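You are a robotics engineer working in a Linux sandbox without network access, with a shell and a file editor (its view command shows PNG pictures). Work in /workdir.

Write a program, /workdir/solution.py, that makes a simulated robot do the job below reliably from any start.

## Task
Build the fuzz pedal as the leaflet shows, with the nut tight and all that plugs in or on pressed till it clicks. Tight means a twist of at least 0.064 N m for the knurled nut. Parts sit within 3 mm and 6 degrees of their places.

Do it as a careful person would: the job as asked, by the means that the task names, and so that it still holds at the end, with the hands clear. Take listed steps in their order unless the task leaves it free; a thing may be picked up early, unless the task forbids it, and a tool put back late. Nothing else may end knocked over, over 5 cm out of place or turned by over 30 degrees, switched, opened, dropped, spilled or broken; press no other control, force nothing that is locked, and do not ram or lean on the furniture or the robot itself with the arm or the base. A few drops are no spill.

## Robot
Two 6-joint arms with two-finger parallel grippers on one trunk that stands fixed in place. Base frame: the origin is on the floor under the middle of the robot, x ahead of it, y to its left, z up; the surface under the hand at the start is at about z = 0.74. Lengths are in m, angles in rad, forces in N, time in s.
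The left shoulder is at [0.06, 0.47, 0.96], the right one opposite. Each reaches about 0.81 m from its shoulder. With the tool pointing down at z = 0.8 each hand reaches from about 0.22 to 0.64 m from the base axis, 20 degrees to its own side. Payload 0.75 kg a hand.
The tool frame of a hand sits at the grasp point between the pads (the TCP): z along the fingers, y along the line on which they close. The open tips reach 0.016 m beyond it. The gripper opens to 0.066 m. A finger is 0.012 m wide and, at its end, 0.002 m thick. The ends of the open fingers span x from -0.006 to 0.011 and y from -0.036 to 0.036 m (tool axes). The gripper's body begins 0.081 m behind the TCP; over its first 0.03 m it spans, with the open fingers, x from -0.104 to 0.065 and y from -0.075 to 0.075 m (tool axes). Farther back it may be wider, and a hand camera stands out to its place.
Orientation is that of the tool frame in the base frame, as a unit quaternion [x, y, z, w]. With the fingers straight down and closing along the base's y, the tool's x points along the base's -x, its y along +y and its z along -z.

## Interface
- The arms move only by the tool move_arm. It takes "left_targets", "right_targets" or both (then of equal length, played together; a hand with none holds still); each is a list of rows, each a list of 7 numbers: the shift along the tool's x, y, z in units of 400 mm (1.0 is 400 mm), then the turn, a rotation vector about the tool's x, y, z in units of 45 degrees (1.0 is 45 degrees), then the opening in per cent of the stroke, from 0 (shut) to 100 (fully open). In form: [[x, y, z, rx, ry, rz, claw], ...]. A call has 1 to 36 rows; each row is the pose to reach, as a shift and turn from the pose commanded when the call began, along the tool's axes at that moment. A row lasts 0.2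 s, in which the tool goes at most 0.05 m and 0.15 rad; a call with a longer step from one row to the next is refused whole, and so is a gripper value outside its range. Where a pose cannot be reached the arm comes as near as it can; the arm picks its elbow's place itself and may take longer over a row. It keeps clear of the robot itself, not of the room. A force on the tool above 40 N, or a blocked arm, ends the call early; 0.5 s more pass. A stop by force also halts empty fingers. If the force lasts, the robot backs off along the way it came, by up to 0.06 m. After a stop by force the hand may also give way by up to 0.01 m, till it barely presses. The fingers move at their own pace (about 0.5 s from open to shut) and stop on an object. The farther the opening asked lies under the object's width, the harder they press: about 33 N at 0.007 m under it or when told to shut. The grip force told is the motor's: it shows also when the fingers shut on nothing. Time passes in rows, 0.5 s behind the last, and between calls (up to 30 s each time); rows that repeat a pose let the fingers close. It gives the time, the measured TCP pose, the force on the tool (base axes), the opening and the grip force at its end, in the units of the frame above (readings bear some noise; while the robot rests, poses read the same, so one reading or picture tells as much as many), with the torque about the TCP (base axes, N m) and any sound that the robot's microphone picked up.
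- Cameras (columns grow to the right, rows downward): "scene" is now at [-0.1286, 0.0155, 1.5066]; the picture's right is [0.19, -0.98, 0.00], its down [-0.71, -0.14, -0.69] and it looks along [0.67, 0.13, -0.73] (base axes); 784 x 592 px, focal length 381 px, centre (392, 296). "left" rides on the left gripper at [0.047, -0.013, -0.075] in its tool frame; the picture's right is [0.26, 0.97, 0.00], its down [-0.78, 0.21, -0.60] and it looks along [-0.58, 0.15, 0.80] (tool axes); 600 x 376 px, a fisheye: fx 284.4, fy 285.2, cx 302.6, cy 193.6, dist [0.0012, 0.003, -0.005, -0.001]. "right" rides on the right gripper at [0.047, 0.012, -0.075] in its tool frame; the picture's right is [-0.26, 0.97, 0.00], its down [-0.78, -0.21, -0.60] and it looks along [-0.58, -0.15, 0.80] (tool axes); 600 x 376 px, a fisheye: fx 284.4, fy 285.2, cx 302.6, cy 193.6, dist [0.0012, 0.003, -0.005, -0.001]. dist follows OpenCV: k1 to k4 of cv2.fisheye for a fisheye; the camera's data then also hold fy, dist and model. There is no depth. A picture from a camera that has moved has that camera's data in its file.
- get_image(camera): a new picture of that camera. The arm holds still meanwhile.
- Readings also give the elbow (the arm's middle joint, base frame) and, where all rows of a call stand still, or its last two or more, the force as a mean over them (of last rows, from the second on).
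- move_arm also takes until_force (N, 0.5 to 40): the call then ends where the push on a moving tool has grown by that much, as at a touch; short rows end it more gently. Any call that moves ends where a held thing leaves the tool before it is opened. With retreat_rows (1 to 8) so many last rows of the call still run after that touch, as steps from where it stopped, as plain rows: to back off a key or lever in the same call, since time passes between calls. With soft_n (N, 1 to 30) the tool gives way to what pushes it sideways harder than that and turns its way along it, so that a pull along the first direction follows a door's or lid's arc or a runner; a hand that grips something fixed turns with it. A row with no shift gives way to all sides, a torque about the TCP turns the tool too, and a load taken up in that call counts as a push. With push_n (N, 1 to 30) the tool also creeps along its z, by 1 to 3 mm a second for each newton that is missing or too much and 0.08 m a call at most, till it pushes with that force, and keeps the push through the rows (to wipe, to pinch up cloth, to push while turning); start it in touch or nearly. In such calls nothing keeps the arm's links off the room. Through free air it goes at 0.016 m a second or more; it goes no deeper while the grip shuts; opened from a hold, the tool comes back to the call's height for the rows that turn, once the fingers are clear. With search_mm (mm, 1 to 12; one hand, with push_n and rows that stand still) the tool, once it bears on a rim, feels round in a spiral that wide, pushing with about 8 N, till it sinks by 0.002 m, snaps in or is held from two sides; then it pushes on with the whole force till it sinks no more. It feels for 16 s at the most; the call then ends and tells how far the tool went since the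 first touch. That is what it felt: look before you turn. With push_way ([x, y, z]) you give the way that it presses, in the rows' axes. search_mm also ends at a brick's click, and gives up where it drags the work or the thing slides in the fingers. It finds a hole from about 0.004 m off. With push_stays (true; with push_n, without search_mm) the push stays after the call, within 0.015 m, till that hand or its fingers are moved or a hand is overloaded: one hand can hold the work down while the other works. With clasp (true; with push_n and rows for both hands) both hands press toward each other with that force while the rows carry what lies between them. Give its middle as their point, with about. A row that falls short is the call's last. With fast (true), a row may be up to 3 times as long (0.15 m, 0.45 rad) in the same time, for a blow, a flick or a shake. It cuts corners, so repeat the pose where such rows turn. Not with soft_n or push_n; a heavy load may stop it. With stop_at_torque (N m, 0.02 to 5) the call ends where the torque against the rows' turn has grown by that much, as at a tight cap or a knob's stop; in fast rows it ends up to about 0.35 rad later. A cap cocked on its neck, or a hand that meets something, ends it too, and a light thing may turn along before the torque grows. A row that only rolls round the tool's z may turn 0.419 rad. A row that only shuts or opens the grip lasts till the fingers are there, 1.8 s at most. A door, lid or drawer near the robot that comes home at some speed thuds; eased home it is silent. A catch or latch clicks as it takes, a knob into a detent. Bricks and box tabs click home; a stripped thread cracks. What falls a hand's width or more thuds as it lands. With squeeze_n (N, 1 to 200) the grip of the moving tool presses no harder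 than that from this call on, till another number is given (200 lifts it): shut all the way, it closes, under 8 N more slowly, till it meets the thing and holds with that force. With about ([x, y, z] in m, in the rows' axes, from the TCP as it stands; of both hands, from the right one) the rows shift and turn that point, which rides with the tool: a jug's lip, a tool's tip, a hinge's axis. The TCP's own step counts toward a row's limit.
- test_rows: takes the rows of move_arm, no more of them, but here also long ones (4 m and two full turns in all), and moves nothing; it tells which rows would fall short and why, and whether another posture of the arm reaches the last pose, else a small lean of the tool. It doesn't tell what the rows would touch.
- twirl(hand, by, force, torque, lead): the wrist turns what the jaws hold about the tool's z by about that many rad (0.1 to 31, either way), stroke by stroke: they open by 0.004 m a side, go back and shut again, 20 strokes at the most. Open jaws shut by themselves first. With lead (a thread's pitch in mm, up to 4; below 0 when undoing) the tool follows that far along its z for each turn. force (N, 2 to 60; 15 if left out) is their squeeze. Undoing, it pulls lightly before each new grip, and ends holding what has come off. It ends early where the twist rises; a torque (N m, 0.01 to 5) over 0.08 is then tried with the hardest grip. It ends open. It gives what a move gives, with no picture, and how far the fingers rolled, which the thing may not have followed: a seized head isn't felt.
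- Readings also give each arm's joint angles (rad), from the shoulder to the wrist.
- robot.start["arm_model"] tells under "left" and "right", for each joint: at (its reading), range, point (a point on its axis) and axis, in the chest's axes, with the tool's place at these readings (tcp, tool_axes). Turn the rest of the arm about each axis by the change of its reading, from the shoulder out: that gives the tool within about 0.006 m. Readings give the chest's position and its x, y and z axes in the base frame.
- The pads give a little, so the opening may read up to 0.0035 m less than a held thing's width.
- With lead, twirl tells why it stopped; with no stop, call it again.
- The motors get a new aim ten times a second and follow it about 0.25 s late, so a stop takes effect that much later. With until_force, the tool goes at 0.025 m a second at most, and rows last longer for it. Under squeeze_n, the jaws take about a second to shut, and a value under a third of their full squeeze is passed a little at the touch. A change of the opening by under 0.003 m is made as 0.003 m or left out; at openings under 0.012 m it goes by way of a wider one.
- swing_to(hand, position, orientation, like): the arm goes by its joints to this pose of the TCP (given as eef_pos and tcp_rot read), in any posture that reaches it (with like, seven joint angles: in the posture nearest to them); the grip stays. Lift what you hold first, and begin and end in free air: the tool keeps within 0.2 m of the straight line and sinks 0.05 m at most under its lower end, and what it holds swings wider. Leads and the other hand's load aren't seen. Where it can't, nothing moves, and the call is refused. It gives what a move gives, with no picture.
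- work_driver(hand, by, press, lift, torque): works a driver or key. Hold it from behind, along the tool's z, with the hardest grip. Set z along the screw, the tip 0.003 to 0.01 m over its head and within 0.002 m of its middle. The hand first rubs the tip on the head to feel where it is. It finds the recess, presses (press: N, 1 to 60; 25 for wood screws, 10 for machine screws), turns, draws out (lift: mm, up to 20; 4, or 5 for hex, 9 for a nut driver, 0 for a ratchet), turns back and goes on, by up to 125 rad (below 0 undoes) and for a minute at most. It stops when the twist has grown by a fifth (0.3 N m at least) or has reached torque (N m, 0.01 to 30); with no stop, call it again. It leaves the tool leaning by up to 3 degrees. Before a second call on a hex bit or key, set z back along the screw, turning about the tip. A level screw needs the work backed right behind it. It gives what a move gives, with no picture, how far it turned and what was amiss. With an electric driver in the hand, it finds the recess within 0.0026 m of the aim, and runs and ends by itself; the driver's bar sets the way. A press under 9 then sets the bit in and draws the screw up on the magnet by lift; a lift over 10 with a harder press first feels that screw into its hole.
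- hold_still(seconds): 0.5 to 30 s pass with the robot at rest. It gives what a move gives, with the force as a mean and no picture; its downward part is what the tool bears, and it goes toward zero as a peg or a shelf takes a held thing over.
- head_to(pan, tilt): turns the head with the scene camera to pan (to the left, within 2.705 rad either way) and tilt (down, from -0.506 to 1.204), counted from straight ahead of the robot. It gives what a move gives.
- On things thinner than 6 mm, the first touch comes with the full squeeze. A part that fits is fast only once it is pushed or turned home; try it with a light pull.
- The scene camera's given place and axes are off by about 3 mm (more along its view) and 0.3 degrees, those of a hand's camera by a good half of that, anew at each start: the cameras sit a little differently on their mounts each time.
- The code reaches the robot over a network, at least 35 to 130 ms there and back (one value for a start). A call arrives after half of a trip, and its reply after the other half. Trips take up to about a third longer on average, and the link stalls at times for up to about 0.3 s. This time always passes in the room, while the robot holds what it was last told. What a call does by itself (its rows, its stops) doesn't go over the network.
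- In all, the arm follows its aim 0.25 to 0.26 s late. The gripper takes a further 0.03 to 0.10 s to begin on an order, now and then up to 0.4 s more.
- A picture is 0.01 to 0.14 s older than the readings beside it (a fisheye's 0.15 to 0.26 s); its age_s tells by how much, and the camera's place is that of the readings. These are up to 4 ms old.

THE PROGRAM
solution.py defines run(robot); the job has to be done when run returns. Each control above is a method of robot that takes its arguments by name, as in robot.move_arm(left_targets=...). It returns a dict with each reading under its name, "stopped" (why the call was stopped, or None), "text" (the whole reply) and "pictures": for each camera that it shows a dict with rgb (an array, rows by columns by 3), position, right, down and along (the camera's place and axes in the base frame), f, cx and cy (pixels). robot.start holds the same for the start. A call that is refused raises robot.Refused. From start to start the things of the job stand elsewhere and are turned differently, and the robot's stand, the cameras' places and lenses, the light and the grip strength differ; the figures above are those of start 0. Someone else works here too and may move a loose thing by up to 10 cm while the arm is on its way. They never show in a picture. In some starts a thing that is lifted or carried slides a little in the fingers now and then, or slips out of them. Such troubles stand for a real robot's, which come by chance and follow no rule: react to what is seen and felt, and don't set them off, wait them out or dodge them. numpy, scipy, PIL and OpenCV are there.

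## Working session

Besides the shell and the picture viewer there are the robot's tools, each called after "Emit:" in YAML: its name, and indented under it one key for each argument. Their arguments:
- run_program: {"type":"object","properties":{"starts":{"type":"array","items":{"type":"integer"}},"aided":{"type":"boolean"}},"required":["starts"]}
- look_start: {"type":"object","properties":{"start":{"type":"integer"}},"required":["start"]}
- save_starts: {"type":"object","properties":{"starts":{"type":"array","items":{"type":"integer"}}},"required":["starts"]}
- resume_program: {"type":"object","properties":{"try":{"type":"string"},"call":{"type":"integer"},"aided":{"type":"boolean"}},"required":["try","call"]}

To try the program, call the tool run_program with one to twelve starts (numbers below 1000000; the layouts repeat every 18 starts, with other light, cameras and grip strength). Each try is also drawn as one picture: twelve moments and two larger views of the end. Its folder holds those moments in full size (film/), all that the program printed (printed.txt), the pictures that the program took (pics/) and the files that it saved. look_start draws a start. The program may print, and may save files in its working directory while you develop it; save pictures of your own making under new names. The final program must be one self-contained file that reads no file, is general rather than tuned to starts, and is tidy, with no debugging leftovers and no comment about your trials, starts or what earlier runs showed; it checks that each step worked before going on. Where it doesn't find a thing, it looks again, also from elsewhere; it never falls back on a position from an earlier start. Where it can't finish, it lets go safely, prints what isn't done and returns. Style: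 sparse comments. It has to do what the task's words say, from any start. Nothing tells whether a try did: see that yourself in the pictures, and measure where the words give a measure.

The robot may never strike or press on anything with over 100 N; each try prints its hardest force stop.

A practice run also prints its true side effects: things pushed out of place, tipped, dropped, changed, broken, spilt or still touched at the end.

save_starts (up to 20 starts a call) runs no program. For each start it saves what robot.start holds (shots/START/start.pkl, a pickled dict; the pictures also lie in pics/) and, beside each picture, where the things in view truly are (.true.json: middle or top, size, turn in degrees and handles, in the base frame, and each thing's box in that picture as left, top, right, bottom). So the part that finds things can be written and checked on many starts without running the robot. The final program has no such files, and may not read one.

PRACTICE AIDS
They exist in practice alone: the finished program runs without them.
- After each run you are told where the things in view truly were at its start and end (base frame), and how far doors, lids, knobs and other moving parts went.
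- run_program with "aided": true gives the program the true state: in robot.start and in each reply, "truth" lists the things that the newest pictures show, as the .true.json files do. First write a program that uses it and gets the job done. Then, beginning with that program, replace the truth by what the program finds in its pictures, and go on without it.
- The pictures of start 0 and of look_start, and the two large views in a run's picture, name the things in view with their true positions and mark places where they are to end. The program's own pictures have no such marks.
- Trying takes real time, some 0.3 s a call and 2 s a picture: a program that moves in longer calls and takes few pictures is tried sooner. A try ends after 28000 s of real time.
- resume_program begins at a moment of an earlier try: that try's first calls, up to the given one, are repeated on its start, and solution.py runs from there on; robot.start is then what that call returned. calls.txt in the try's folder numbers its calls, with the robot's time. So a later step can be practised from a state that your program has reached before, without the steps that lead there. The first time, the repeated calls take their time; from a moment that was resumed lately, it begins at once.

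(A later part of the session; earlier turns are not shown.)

Emit:
run_program:
  starts: [48,49,50,51,52,53,54,55,56,57,58,59]
  aided: true

```text
start 48: the program crashed; ended at 1503 s after 841 calls; force stops 0; side effects: fz cover is still touched; picture: runs/057_start48/film.png
truly, at the start (base frame, m): pedal base middle [0.467, -0.163, 0.75], turned -89.0 degrees; pedal cover middle [0.492, -0.248, 0.755], turned -90.0 degrees; switch washer middle [0.46, -0.354, 0.754], turned -71.0 degrees; circuit board middle [0.477, -0.064, 0.756], turned -113.0 degrees; pedal battery middle [0.628, -0.106, 0.748], turned 50.0 degrees; transistor middle [0.398, 0.172, 0.745], turned 148.0 degrees; transistor middle [0.333, 0.132, 0.745], turned 168.0 degrees; white jack socket middle [0.574, -0.121, 0.747], turned 56.0 degrees; black jack socket middle [0.471, 0.159, 0.747], turned -50.0 degrees; red potentiometer middle [0.65, 0.123, 0.748], turned 19.0 degrees; yellow potentiometer middle [0.565, 0.083, 0.748], turned -156.0 degrees; blue potentiometer middle [0.477, 0.069, 0.748], turned -13.0 degrees; foot switch middle [0.34, 0.071, 0.748], turned -170.0 degrees; knurled nut middle [0.56, -0.422, 0.744], turned 158.0 degrees; red knob middle [0.326, -0.272, 0.748], turned 88.0 degrees; yellow knob middle [0.542, -0.306, 0.748], turned 157.0 degrees
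truly, at the end (base frame, m): pedal base middle [0.344, -0.078, 0.75], turned -180.0 degrees; pedal cover middle [0.398, -0.078, 0.824], turned 179.0 degrees; switch washer middle [0.46, -0.354, 0.754], turned -71.0 degrees; circuit board middle [0.344, -0.094, 0.757], turned 180.0 degrees; pedal battery middle [0.344, -0.024, 0.757], turned -180.0 degrees; transistor middle [0.326, -0.056, 0.763], turned -90.0 degrees; transistor middle [0.363, -0.056, 0.763], turned 90.0 degrees; white jack socket middle [0.36, -0.084, 0.764], turned 180.0 degrees; black jack socket middle [0.328, -0.084, 0.764], turned -180.0 degrees; red potentiometer middle [0.357, -0.132, 0.773], turned 89.0 degrees; yellow potentiometer middle [0.33, -0.132, 0.773], turned -90.0 degrees; blue potentiometer middle [0.344, -0.108, 0.773], turned 90.0 degrees; foot switch middle [0.344, -0.056, 0.777], turned -180.0 degrees; knurled nut middle [0.56, -0.422, 0.744], turned 158.0 degrees; red knob middle [0.326, -0.272, 0.748], turned 88.0 degrees; yellow knob middle [0.542, -0.306, 0.748], turned 157.0 degrees
Traceback (most recent call last):
  File "solution.py", line 2420, in run
    job.leave()
    ~~~~~~~~~^^
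  File "solution.py", line 2411, in leave
    self.persist("clearing the hands", lambda: self.use(None) is None, 3)
    ~~~~~~~~~~~~^^^^^^^^^^^^^^^^^^^^^^^^^^^^^^^^^^^^^^^^^^^^^^^^^^^^^^^^^
  File "solution.py", line 2319, in persist
    raise Stuck(f"{what} keeps failing")
<run_path>.Stuck: clearing the hands keeps failing

start 49: the program ran to its end; ended at 606 s after 228 calls; force stops 0; side effects: va cage is still touched; picture: runs/057_start49/film.png
truly, at the start (base frame, m): pedal base middle [0.398, -0.12, 0.75], turned -90.0 degrees; pedal cover middle [0.419, -0.221, 0.755], turned -95.0 degrees; switch washer middle [0.471, -0.315, 0.754], turned -87.0 degrees; circuit board middle [0.419, -0.044, 0.756], turned -88.0 degrees; pedal battery middle [0.396, 0.1, 0.748], turned -49.0 degrees; transistor middle [0.237, 0.093, 0.745], turned 95.0 degrees; transistor middle [0.212, -0.039, 0.745], turned 36.0 degrees; white jack socket middle [0.425, 0.015, 0.747], turned 12.0 degrees; black jack socket middle [0.522, -0.018, 0.747], turned 18.0 degrees; red potentiometer middle [0.327, 0.025, 0.748], turned 157.0 degrees; yellow potentiometer middle [0.329, 0.11, 0.748], turned -12.0 degrees; blue potentiometer middle [0.246, 0.129, 0.748], turned -165.0 degrees; foot switch middle [0.516, -0.134, 0.748], turned -76.0 degrees; knurled nut middle [0.393, -0.287, 0.744], turned -19.0 degrees; red knob middle [0.431, -0.403, 0.748], turned 140.0 degrees; yellow knob middle [0.529, -0.265, 0.748], turned -113.0 degrees
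truly, at the end (base frame, m): pedal base middle [0.397, -0.121, 0.75], turned -89.0 degrees; pedal cover middle [0.419, -0.221, 0.755], turned -95.0 degrees; switch washer middle [0.471, -0.315, 0.754], turned -87.0 degrees; circuit board middle [0.413, -0.121, 0.758], turned -88.0 degrees; pedal battery middle [0.343, -0.122, 0.757], turned -89.0 degrees; transistor middle [0.237, 0.093, 0.745], turned 95.0 degrees; transistor middle [0.212, -0.039, 0.745], turned 36.0 degrees; white jack socket middle [0.425, 0.015, 0.747], turned 12.0 degrees; black jack socket middle [0.522, -0.018, 0.747], turned 18.0 degrees; red potentiometer middle [0.327, 0.025, 0.748], turned 157.0 degrees; yellow potentiometer middle [0.329, 0.11, 0.748], turned -12.0 degrees; blue potentiometer middle [0.246, 0.129, 0.748], turned -165.0 degrees; foot switch middle [0.516, -0.134, 0.748], turned -76.0 degrees; knurled nut middle [0.393, -0.287, 0.744], turned -19.0 degrees; red knob middle [0.431, -0.403, 0.748], turned 140.0 degrees; yellow knob middle [0.529, -0.265, 0.748], turned -113.0 degrees
fitted 1 unlatched 0 pops 0 tight False real 909

start 50: the program ran to its end; ended at 1329 s after 422 calls; force stops 0; side effects: none; picture: runs/057_start50/film.png
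truly, at the start (base frame, m): pedal base middle [0.448, -0.029, 0.75], turned -95.0 degrees; pedal cover middle [0.45, -0.141, 0.755], turned -92.0 degrees; switch washer middle [0.509, -0.262, 0.754], turned -95.0 degrees; circuit board middle [0.476, 0.102, 0.756], turned -90.0 degrees; pedal battery middle [0.286, 0.044, 0.748], turned -92.0 degrees; transistor middle [0.531, 0.194, 0.745], turned 131.0 degrees; transistor middle [0.61, 0.267, 0.745], turned 57.0 degrees; white jack socket middle [0.515, 0.037, 0.747], turned -37.0 degrees; black jack socket middle [0.577, -0.106, 0.747], turned -117.0 degrees; red potentiometer middle [0.33, 0.216, 0.748], turned -110.0 degrees; yellow potentiometer middle [0.349, 0.061, 0.748], turned 174.0 degrees; blue potentiometer middle [0.38, 0.16, 0.748], turned -167.0 degrees; foot switch middle [0.337, -0.152, 0.748], turned -78.0 degrees; knurled nut middle [0.341, -0.257, 0.744], turned 126.0 degrees; red knob middle [0.453, -0.27, 0.748], turned -64.0 degrees; yellow knob middle [0.356, -0.205, 0.748], turned -82.0 degrees
truly, at the end (base frame, m): pedal base middle [0.359, -0.043, 0.75], turned -90.0 degrees; pedal cover middle [0.45, -0.141, 0.755], turned -92.0 degrees; switch washer middle [0.509, -0.262, 0.754], turned -95.0 degrees; circuit board middle [0.374, -0.043, 0.757], turned -89.0 degrees; pedal battery middle [0.304, -0.044, 0.757], turned -90.0 degrees; transistor middle [0.61, 0.267, 0.745], turned 57.0 degrees; white jack socket middle [0.515, 0.037, 0.747], turned -37.0 degrees; black jack socket middle [0.577, -0.106, 0.747], turned -117.0 degrees; red potentiometer middle [0.33, 0.216, 0.748], turned -110.0 degrees; yellow potentiometer middle [0.29, 0.136, 0.748], turned 166.0 degrees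; blue potentiometer middle [0.362, 0.165, 0.748], turned -167.0 degrees; foot switch middle [0.337, -0.152, 0.748], turned -78.0 degrees; knurled nut middle [0.341, -0.257, 0.744], turned 126.0 degrees; red knob middle [0.453, -0.27, 0.748], turned -64.0 degrees; yellow knob middle [0.356, -0.205, 0.748], turned -82.0 degrees; blue knob middle [0.594, 0.069, 0.748], turned 138.0 degrees
fitted 2 unlatched 0 pops 0 tight False real 1685

start 51: the program ran to its end; ended at 1166 s after 440 calls; force stops 0; side effects: none; picture: runs/057_start51/film.png
truly, at the start (base frame, m): pedal base middle [0.287, -0.105, 0.75], turned 5.0 degrees; pedal cover middle [0.47, -0.148, 0.755], turned -91.0 degrees; switch washer middle [0.523, -0.236, 0.754], turned -73.0 degrees; circuit board middle [0.489, 0.093, 0.756], turned -98.0 degrees; pedal battery middle [0.416, 0.231, 0.748], turned 29.0 degrees; transistor middle [0.333, 0.167, 0.745], turned -110.0 degrees; transistor middle [0.446, -0.058, 0.745], turned -61.0 degrees; white jack socket middle [0.262, 0.092, 0.747], turned -18.0 degrees; black jack socket middle [0.494, 0.171, 0.747], turned 3.0 degrees; red potentiometer middle [0.579, 0.142, 0.748], turned 71.0 degrees; yellow potentiometer middle [0.433, 0.013, 0.748], turned -177.0 degrees; blue potentiometer middle [0.348, 0.078, 0.748], turned -52.0 degrees; foot switch middle [0.511, 0.239, 0.748], turned 83.0 degrees; knurled nut middle [0.549, -0.309, 0.744], turned 135.0 degrees; red knob middle [0.38, -0.076, 0.748], turned -177.0 degrees; yellow knob middle [0.435, -0.306, 0.748], turned -178.0 degrees
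truly, at the end (base frame, m): pedal base middle [0.314, -0.075, 0.75], turned -15.0 degrees; pedal cover middle [0.47, -0.148, 0.755], turned -91.0 degrees; switch washer middle [0.523, -0.236, 0.754], turned -73.0 degrees; circuit board middle [0.318, -0.06, 0.757], turned -15.0 degrees; pedal battery middle [0.301, -0.127, 0.757], turned -15.0 degrees; transistor middle [0.327, -0.101, 0.763], turned 76.0 degrees; transistor middle [0.291, -0.091, 0.763], turned -13.0 degrees; white jack socket middle [0.267, -0.103, 0.75], turned -21.0 degrees; black jack socket middle [0.331, -0.073, 0.764], turned -15.0 degrees; red potentiometer middle [0.579, 0.142, 0.748], turned 71.0 degrees; yellow potentiometer middle [0.458, 0.004, 0.748], turned -137.0 degrees; blue potentiometer middle [0.348, 0.078, 0.748], turned -52.0 degrees; foot switch middle [0.511, 0.239, 0.748], turned 83.0 degrees; knurled nut middle [0.549, -0.309, 0.744], turned 135.0 degrees; red knob middle [0.38, -0.076, 0.748], turned -177.0 degrees; yellow knob middle [0.435, -0.306, 0.748], turned -178.0 degrees
fitted 5 unlatched 0 pops 0 tight False real 1415

start 52: the program ran to its end; ended at 2079 s after 1234 calls; force stops 0; side effects: none; picture: runs/057_start52/film.png
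truly, at the start (base frame, m): pedal base middle [0.442, -0.09, 0.75], turned -90.0 degrees; pedal cover middle [0.44, -0.18, 0.755], turned -81.0 degrees; switch washer middle [0.491, -0.258, 0.754], turned -85.0 degrees; circuit board middle [0.433, 0.014, 0.756], turned -110.0 degrees; pedal battery middle [0.279, -0.038, 0.748], turned 138.0 degrees; transistor middle [0.475, 0.175, 0.745], turned -37.0 degrees; transistor middle [0.534, 0.142, 0.745], turned 10.0 degrees; white jack socket middle [0.319, 0.076, 0.747], turned 12.0 degrees; black jack socket middle [0.371, 0.168, 0.747], turned 139.0 degrees; red potentiometer middle [0.562, -0.042, 0.748], turned 34.0 degrees; yellow potentiometer middle [0.426, 0.105, 0.748], turned 38.0 degrees; blue potentiometer middle [0.558, 0.034, 0.748], turned -69.0 degrees; foot switch middle [0.567, 0.222, 0.748], turned -1.0 degrees; knurled nut middle [0.371, -0.267, 0.744], turned -155.0 degrees; red knob middle [0.499, -0.323, 0.748], turned 142.0 degrees; yellow knob middle [0.549, -0.151, 0.748], turned -51.0 degrees
truly, at the end (base frame, m): pedal base middle [0.346, -0.093, 0.75], turned -64.0 degrees; pedal cover middle [0.346, -0.093, 0.76], turned -64.0 degrees; circuit board middle [0.36, -0.086, 0.757], turned -64.0 degrees; pedal battery middle [0.297, -0.116, 0.757], turned -63.0 degrees; transistor middle [0.335, -0.119, 0.763], turned -66.0 degrees; transistor middle [0.318, -0.086, 0.763], turned -156.0 degrees; white jack socket middle [0.345, -0.076, 0.764], turned -64.0 degrees; black jack socket middle [0.359, -0.104, 0.764], turned -64.0 degrees; red potentiometer middle [0.389, -0.057, 0.774], turned 26.0 degrees; yellow potentiometer middle [0.401, -0.081, 0.773], turned 26.0 degrees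; blue potentiometer middle [0.373, -0.08, 0.773], turned -154.0 degrees; foot switch middle [0.327, -0.102, 0.777], turned 114.0 degrees; red knob middle [0.389, -0.057, 0.786], turned -64.0 degrees; yellow knob middle [0.401, -0.081, 0.785], turned -66.0 degrees; blue knob middle [0.373, -0.08, 0.785], turned -62.0 degrees; switch topper middle [0.327, -0.102, 0.797], turned 75.0 degrees
fitted 17 unlatched 0 pops 6 tight True real 1445

start 53: the program ran to its end; ended at 717 s after 274 calls; force stops 0; side effects: none; picture: runs/057_start53/film.png
truly, at the start (base frame, m): pedal base middle [0.451, -0.074, 0.75], turned -87.0 degrees; pedal cover middle [0.457, -0.169, 0.755], turned -103.0 degrees; switch washer middle [0.479, -0.266, 0.754], turned -104.0 degrees; circuit board middle [0.404, 0.047, 0.756], turned -109.0 degrees; pedal battery middle [0.339, 0.191, 0.748], turned -31.0 degrees; transistor middle [0.256, 0.067, 0.745], turned 109.0 degrees; transistor middle [0.582, -0.042, 0.745], turned -108.0 degrees; white jack socket middle [0.511, 0.061, 0.747], turned 24.0 degrees; black jack socket middle [0.451, 0.13, 0.747], turned 175.0 degrees; red potentiometer middle [0.503, 0.17, 0.748], turned 0.0 degrees; yellow potentiometer middle [0.271, 0.024, 0.748], turned 14.0 degrees; blue potentiometer middle [0.377, -0.261, 0.748], turned 55.0 degrees; foot switch middle [0.333, -0.035, 0.748], turned 96.0 degrees; knurled nut middle [0.451, -0.339, 0.744], turned 49.0 degrees; red knob middle [0.328, -0.334, 0.748], turned -97.0 degrees; yellow knob middle [0.561, -0.284, 0.748], turned 81.0 degrees
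truly, at the end (base frame, m): pedal base middle [0.339, -0.08, 0.75], turned -30.0 degrees; pedal cover middle [0.457, -0.169, 0.755], turned -103.0 degrees; switch washer middle [0.479, -0.266, 0.754], turned -104.0 degrees; circuit board middle [0.351, -0.05, 0.763], turned -39.0 degrees; pedal battery middle [0.312, -0.127, 0.757], turned -30.0 degrees; transistor middle [0.582, -0.042, 0.745], turned -108.0 degrees; white jack socket middle [0.511, 0.061, 0.747], turned 24.0 degrees; black jack socket middle [0.451, 0.13, 0.747], turned 175.0 degrees; red potentiometer middle [0.503, 0.17, 0.748], turned 0.0 degrees; yellow potentiometer middle [0.271, 0.024, 0.748], turned 14.0 degrees; blue potentiometer middle [0.377, -0.261, 0.748], turned 55.0 degrees; foot switch middle [0.277, -0.02, 0.748], turned 96.0 degrees; knurled nut middle [0.451, -0.339, 0.744], turned 49.0 degrees; red knob middle [0.328, -0.334, 0.748], turned -97.0 degrees; yellow knob middle [0.561, -0.284, 0.748], turned 81.0 degrees; blue knob middle [0.262, -0.091, 0.748], turned 51.0 degrees
fitted 1 unlatched 0 pops 0 tight False real 866

start 54: the program crashed; ended at 1591 s after 816 calls; force stops 0; side effects: fz cover is still touched; picture: runs/057_start54/film.png
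truly, at the start (base frame, m): pedal base middle [0.441, 0.007, 0.75], turned -79.0 degrees; pedal cover middle [0.431, -0.1, 0.755], turned -86.0 degrees; switch washer middle [0.564, -0.158, 0.754], turned -86.0 degrees; circuit board middle [0.467, 0.1, 0.756], turned -98.0 degrees; pedal battery middle [0.597, 0.282, 0.748], turned -66.0 degrees; transistor middle [0.325, 0.175, 0.745], turned 33.0 degrees; white jack socket middle [0.444, 0.162, 0.747], turned -116.0 degrees; black jack socket middle [0.609, 0.182, 0.747], turned -76.0 degrees; red potentiometer middle [0.49, 0.297, 0.748], turned 168.0 degrees; yellow potentiometer middle [0.601, 0.013, 0.748], turned -77.0 degrees; blue potentiometer middle [0.442, 0.202, 0.748], turned 172.0 degrees; foot switch middle [0.288, 0.092, 0.748], turned 58.0 degrees; knurled nut middle [0.436, -0.19, 0.744], turned -104.0 degrees; red knob middle [0.567, -0.034, 0.748], turned 116.0 degrees; yellow knob middle [0.386, -0.247, 0.748], turned 43.0 degrees; blue knob middle [0.378, -0.186, 0.748], turned 32.0 degrees
truly, at the end (base frame, m): pedal base middle [0.353, 0.047, 0.75], turned 179.0 degrees; pedal cover middle [0.315, 0.023, 0.832], turned -163.0 degrees; switch washer middle [0.564, -0.158, 0.754], turned -86.0 degrees; circuit board middle [0.353, 0.031, 0.757], turned 179.0 degrees; pedal battery middle [0.354, 0.101, 0.757], turned 179.0 degrees; transistor middle [0.335, 0.069, 0.763], turned 88.0 degrees; transistor middle [0.372, 0.069, 0.763], turned 86.0 degrees; white jack socket middle [0.369, 0.041, 0.764], turned 179.0 degrees; black jack socket middle [0.337, 0.041, 0.764], turned 179.0 degrees; red potentiometer middle [0.365, -0.007, 0.773], turned 89.0 degrees; yellow potentiometer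 middle [0.338, -0.007, 0.773], turned 89.0 degrees; blue potentiometer middle [0.352, 0.017, 0.773], turned 88.0 degrees; foot switch middle [0.353, 0.069, 0.777], turned -1.0 degrees; knurled nut middle [0.436, -0.19, 0.744], turned -104.0 degrees; yellow knob middle [0.386, -0.247, 0.748], turned 43.0 degrees; blue knob middle [0.378, -0.186, 0.748], turned 32.0 degrees
Traceback (most recent call last):
  File "solution.py", line 2420, in run
    job.leave()
    ~~~~~~~~~^^
  File "solution.py", line 2411, in leave
    self.persist("clearing the hands", lambda: self.use(None) is None, 3)
    ~~~~~~~~~~~~^^^^^^^^^^^^^^^^^^^^^^^^^^^^^^^^^^^^^^^^^^^^^^^^^^^^^^^^^
  File "solution.py", line 2319, in persist
    raise Stuck(f"{what} keeps failing")
<run_path>.Stuck: clearing the hands keeps failing

start 55: the program ran to its end; ended at 1363 s after 272 calls; force stops 0; side effects: none; picture: runs/057_start55/film.png
truly, at the start (base frame, m): pedal base middle [0.369, -0.064, 0.75], turned -90.0 degrees; pedal cover middle [0.392, -0.198, 0.755], turned -90.0 degrees; switch washer middle [0.466, -0.275, 0.754], turned -110.0 degrees; circuit board middle [0.406, 0.058, 0.756], turned -73.0 degrees; pedal battery middle [0.333, 0.248, 0.748], turned -78.0 degrees; transistor middle [0.3, 0.181, 0.745], turned 29.0 degrees; transistor middle [0.249, -0.018, 0.745], turned -103.0 degrees; white jack socket middle [0.241, 0.078, 0.747], turned -86.0 degrees; black jack socket middle [0.499, -0.073, 0.747], turned 13.0 degrees; red potentiometer middle [0.431, 0.16, 0.748], turned 116.0 degrees; yellow potentiometer middle [0.572, 0.145, 0.748], turned 90.0 degrees; blue potentiometer middle [0.475, 0.24, 0.748], turned 72.0 degrees; foot switch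 middle [0.54, -0.125, 0.748], turned -112.0 degrees; knurled nut middle [0.529, 0.062, 0.744], turned 125.0 degrees; red knob middle [0.404, -0.264, 0.748], turned -80.0 degrees; yellow knob middle [0.557, -0.187, 0.748], turned 92.0 degrees
truly, at the end (base frame, m): pedal base middle [0.369, -0.065, 0.75], turned -89.0 degrees; pedal cover middle [0.392, -0.198, 0.755], turned -90.0 degrees; switch washer middle [0.466, -0.275, 0.754], turned -110.0 degrees; circuit board middle [0.406, 0.01, 0.746], turned -80.0 degrees; pedal battery middle [0.315, -0.066, 0.757], turned -90.0 degrees; transistor middle [0.249, -0.018, 0.745], turned -103.0 degrees; white jack socket middle [0.241, 0.078, 0.747], turned -86.0 degrees; black jack socket middle [0.499, -0.073, 0.747], turned 13.0 degrees; red potentiometer middle [0.431, 0.16, 0.748], turned 116.0 degrees; yellow potentiometer middle [0.572, 0.145, 0.748], turned 90.0 degrees; blue potentiometer middle [0.475, 0.24, 0.748], turned 72.0 degrees; foot switch middle [0.54, -0.125, 0.748], turned -112.0 degrees; knurled nut middle [0.529, 0.062, 0.744], turned 125.0 degrees; red knob middle [0.404, -0.264, 0.748], turned -80.0 degrees; yellow knob middle [0.557, -0.187, 0.748], turned 92.0 degrees; blue knob middle [0.316, -0.129, 0.748], turned 93.0 degrees
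fitted 1 unlatched 0 pops 0 tight False real 1793

start 56: the program crashed; ended at 930 s after 581 calls; force stops 0; side effects: fz cover is still touched; picture: runs/057_start56/film.png
truly, at the start (base frame, m): pedal base middle [0.41, 0.088, 0.75], turned -97.0 degrees; pedal cover middle [0.442, 0.002, 0.755], turned -90.0 degrees; switch washer middle [0.517, -0.076, 0.754], turned -85.0 degrees; circuit board middle [0.442, 0.218, 0.756], turned -90.0 degrees; pedal battery middle [0.295, 0.263, 0.748], turned 41.0 degrees; white jack socket middle [0.522, 0.165, 0.747], turned 28.0 degrees; black jack socket middle [0.561, 0.289, 0.747], turned 143.0 degrees; red potentiometer middle [0.53, 0.108, 0.748], turned 93.0 degrees; yellow potentiometer middle [0.333, 0.191, 0.748], turned -122.0 degrees; blue potentiometer middle [0.575, 0.236, 0.748], turned 140.0 degrees; foot switch middle [0.273, 0.123, 0.748], turned -126.0 degrees; knurled nut middle [0.572, 0.168, 0.744], turned 102.0 degrees; red knob middle [0.399, -0.09, 0.748], turned -148.0 degrees; yellow knob middle [0.584, -0.048, 0.748], turned 79.0 degrees; blue knob middle [0.358, -0.141, 0.748], turned -2.0 degrees; switch topper middle [0.608, 0.122, 0.746], turned 32.0 degrees
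truly, at the end (base frame, m): pedal base middle [0.325, 0.06, 0.75], turned -13.0 degrees; pedal cover middle [0.312, 0.063, 0.833], turned -14.0 degrees; switch washer middle [0.517, -0.076, 0.754], turned -85.0 degrees; circuit board middle [0.329, 0.075, 0.757], turned -14.0 degrees; pedal battery middle [0.312, 0.007, 0.757], turned -14.0 degrees; white jack socket middle [0.311, 0.07, 0.764], turned -14.0 degrees; black jack socket middle [0.342, 0.062, 0.764], turned -14.0 degrees; red potentiometer middle [0.325, 0.116, 0.773], turned -104.0 degrees; yellow potentiometer middle [0.351, 0.11, 0.773], turned 76.0 degrees; blue potentiometer middle [0.332, 0.09, 0.773], turned 76.0 degrees; knurled nut middle [0.572, 0.168, 0.744], turned 102.0 degrees; red knob middle [0.399, -0.09, 0.748], turned -148.0 degrees; yellow knob middle [0.584, -0.048, 0.748], turned 79.0 degrees; blue knob middle [0.358, -0.141, 0.748], turned -2.0 degrees; switch topper middle [0.608, 0.122, 0.746], turned 32.0 degrees; diffuser board middle [0.454, -0.54, 0.762], turned -90.0 degrees
Traceback (most recent call last):
  File "solution.py", line 2420, in run
    job.leave()
    ~~~~~~~~~^^
  File "solution.py", line 2411, in leave
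    self.persist("clearing the hands", lambda: self.use(None) is None, 3)
    ~~~~~~~~~~~~^^^^^^^^^^^^^^^^^^^^^^^^^^^^^^^^^^^^^^^^^^^^^^^^^^^^^^^^^
  File "solution.py", line 2319, in persist
    raise Stuck(f"{what} keeps failing")
<run_path>.Stuck: clearing the hands keeps failing

start 57: the program crashed; ended at 1021 s after 619 calls; force stops 0; side effects: fz cover is still touched; picture: runs/057_start57/film.png
truly, at the start (base frame, m): pedal base middle [0.354, -0.371, 0.75], turned -85.0 degrees; pedal cover middle [0.442, -0.117, 0.755], turned 133.0 degrees; switch washer middle [0.567, -0.172, 0.754], turned -71.0 degrees; circuit board middle [0.505, 0.053, 0.756], turned -94.0 degrees; pedal battery middle [0.392, 0.145, 0.748], turned 130.0 degrees; transistor middle [0.587, 0.007, 0.745], turned 156.0 degrees; transistor middle [0.341, -0.127, 0.745], turned 99.0 degrees; white jack socket middle [0.363, 0.044, 0.747], turned 169.0 degrees; black jack socket middle [0.385, 0.233, 0.747], turned 30.0 degrees; red potentiometer middle [0.468, 0.168, 0.748], turned -31.0 degrees; yellow potentiometer middle [0.292, 0.158, 0.748], turned -163.0 degrees; blue potentiometer middle [0.292, -0.12, 0.748], turned -71.0 degrees; foot switch middle [0.53, 0.183, 0.748], turned 77.0 degrees; knurled nut middle [0.532, -0.354, 0.744], turned 118.0 degrees; red knob middle [0.464, -0.351, 0.748], turned -158.0 degrees; yellow knob middle [0.53, -0.259, 0.748], turned -102.0 degrees
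truly, at the end (base frame, m): pedal base middle [0.311, 0.06, 0.75], turned -180.0 degrees; pedal cover middle [0.365, 0.064, 0.827], turned -180.0 degrees; switch washer middle [0.567, -0.172, 0.754], turned -71.0 degrees; circuit board middle [0.311, 0.044, 0.757], turned 180.0 degrees; pedal battery middle [0.311, 0.114, 0.757], turned -179.0 degrees; transistor middle [0.292, 0.082, 0.763], turned 93.0 degrees; white jack socket middle [0.327, 0.054, 0.764], turned -180.0 degrees; black jack socket middle [0.295, 0.054, 0.764], turned 180.0 degrees; red potentiometer middle [0.324, 0.006, 0.773], turned -1.0 degrees; yellow potentiometer middle [0.297, 0.006, 0.773], turned 180.0 degrees; blue potentiometer middle [0.311, 0.03, 0.773], turned -91.0 degrees; foot switch middle [0.311, 0.082, 0.777], turned -180.0 degrees; yellow knob middle [0.53, -0.259, 0.748], turned -102.0 degrees; blue knob middle [0.296, -0.034, 0.748], turned -179.0 degrees; switch topper middle [0.286, -0.192, 0.746], turned 147.0 degrees; thumb nut middle [0.424, 0.552, 0.906], turned -90.0 degrees
Traceback (most recent call last):
  File "solution.py", line 2420, in run
    job.leave()
    ~~~~~~~~~^^
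  File "solution.py", line 2411, in leave
    self.persist("clearing the hands", lambda: self.use(None) is None, 3)
    ~~~~~~~~~~~~^^^^^^^^^^^^^^^^^^^^^^^^^^^^^^^^^^^^^^^^^^^^^^^^^^^^^^^^^
  File "solution.py", line 2319, in persist
    raise Stuck(f"{what} keeps failing")
<run_path>.Stuck: clearing the hands keeps failing

start 58: the program ran to its end; ended at 915 s after 349 calls; force stops 0; side effects: none; picture: runs/057_start58/film.png
truly, at the start (base frame, m): pedal base middle [0.444, -0.066, 0.75], turned -94.0 degrees; pedal cover middle [0.417, -0.171, 0.755], turned -89.0 degrees; switch washer middle [0.54, -0.268, 0.754], turned -100.0 degrees; circuit board middle [0.462, 0.056, 0.756], turned -85.0 degrees; pedal battery middle [0.605, -0.071, 0.748], turned 92.0 degrees; transistor middle [0.472, -0.006, 0.745], turned -82.0 degrees; white jack socket middle [0.267, 0.071, 0.747], turned -168.0 degrees; black jack socket middle [0.459, 0.243, 0.747], turned 159.0 degrees; red potentiometer middle [0.297, -0.09, 0.748], turned 66.0 degrees; yellow potentiometer middle [0.493, 0.128, 0.748], turned -91.0 degrees; blue potentiometer middle [0.352, 0.189, 0.748], turned 126.0 degrees; foot switch middle [0.599, -0.142, 0.748], turned 2.0 degrees; knurled nut middle [0.296, -0.203, 0.744], turned 69.0 degrees; red knob middle [0.385, -0.284, 0.748], turned -82.0 degrees; yellow knob middle [0.433, -0.271, 0.748], turned -145.0 degrees; blue knob middle [0.333, -0.274, 0.748], turned 135.0 degrees
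truly, at the end (base frame, m): pedal base middle [0.344, -0.015, 0.75], turned -150.0 degrees; pedal cover middle [0.417, -0.171, 0.755], turned -89.0 degrees; switch washer middle [0.54, -0.268, 0.754], turned -100.0 degrees; circuit board middle [0.352, -0.029, 0.757], turned -150.0 degrees; pedal battery middle [0.317, 0.032, 0.757], turned -150.0 degrees; transistor middle [0.317, -0.005, 0.764], turned -61.0 degrees; white jack socket middle [0.267, 0.071, 0.747], turned -168.0 degrees; black jack socket middle [0.459, 0.243, 0.747], turned 159.0 degrees; red potentiometer middle [0.297, -0.09, 0.748], turned 66.0 degrees; yellow potentiometer middle [0.493, 0.128, 0.748], turned -91.0 degrees; blue potentiometer middle [0.352, 0.189, 0.748], turned 126.0 degrees; foot switch middle [0.599, -0.142, 0.748], turned 2.0 degrees; knurled nut middle [0.296, -0.203, 0.744], turned 69.0 degrees; red knob middle [0.385, -0.284, 0.748], turned -82.0 degrees; yellow knob middle [0.433, -0.271, 0.748], turned -145.0 degrees; blue knob middle [0.333, -0.274, 0.748], turned 135.0 degrees
fitted 3 unlatched 0 pops 0 tight False real 1075

start 59: the program crashed; ended at 208 s after 101 calls; force stops 0; side effects: fz base is still touched; picture: runs/057_start59/film.png
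truly, at the start (base frame, m): pedal base middle [0.379, 0.014, 0.75], turned -96.0 degrees; pedal cover middle [0.445, -0.077, 0.755], turned -91.0 degrees; switch washer middle [0.438, -0.179, 0.754], turned -89.0 degrees; circuit board middle [0.545, 0.091, 0.756], turned -67.0 degrees; pedal battery middle [0.426, 0.26, 0.748], turned 15.0 degrees; transistor middle [0.322, 0.18, 0.745], turned -62.0 degrees; transistor middle [0.599, 0.197, 0.745], turned -103.0 degrees; white jack socket middle [0.379, 0.161, 0.747], turned -46.0 degrees; black jack socket middle [0.539, 0.163, 0.747], turned -26.0 degrees; red potentiometer middle [0.346, -0.068, 0.748], turned -90.0 degrees; yellow potentiometer middle [0.269, 0.165, 0.748], turned -26.0 degrees; blue potentiometer middle [0.455, 0.367, 0.748], turned -1.0 degrees; foot switch middle [0.416, 0.153, 0.748], turned 92.0 degrees; knurled nut middle [0.574, -0.144, 0.744], turned -28.0 degrees; red knob middle [0.548, 0.02, 0.748], turned -177.0 degrees; yellow knob middle [0.381, -0.144, 0.748], turned 34.0 degrees
truly, at the end (base frame, m): pedal base middle [0.353, 0.041, 0.793], turned -129.0 degrees; pedal cover middle [0.445, -0.077, 0.755], turned -91.0 degrees; switch washer middle [0.438, -0.179, 0.754], turned -89.0 degrees; circuit board middle [0.545, 0.091, 0.756], turned -67.0 degrees; pedal battery middle [0.426, 0.26, 0.748], turned 15.0 degrees; transistor middle [0.322, 0.18, 0.745], turned -62.0 degrees; white jack socket middle [0.379, 0.161, 0.747], turned -46.0 degrees; red potentiometer middle [0.346, -0.068, 0.748], turned -90.0 degrees; yellow potentiometer middle [0.269, 0.165, 0.748], turned -26.0 degrees; blue potentiometer middle [0.455, 0.367, 0.748], turned -1.0 degrees; foot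 switch middle [0.416, 0.153, 0.748], turned 92.0 degrees; knurled nut middle [0.574, -0.144, 0.744], turned -28.0 degrees; red knob middle [0.548, 0.02, 0.748], turned -177.0 degrees; yellow knob middle [0.381, -0.144, 0.748], turned 34.0 degrees; blue knob middle [0.321, -0.223, 0.748], turned -123.0 degrees; switch topper middle [0.476, -0.23, 0.746], turned 33.0 degrees
Traceback (most recent call last):
  File "solution.py", line 2420, in run
    job.leave()
    ~~~~~~~~~^^
  File "solution.py", line 2411, in leave
    self.persist("clearing the hands", lambda: self.use(None) is None, 3)
    ~~~~~~~~~~~~^^^^^^^^^^^^^^^^^^^^^^^^^^^^^^^^^^^^^^^^^^^^^^^^^^^^^^^^^
  File "solution.py", line 2319, in persist
    raise Stuck(f"{what} keeps failing")
<run_path>.Stuck: clearing the hands keeps failing
```

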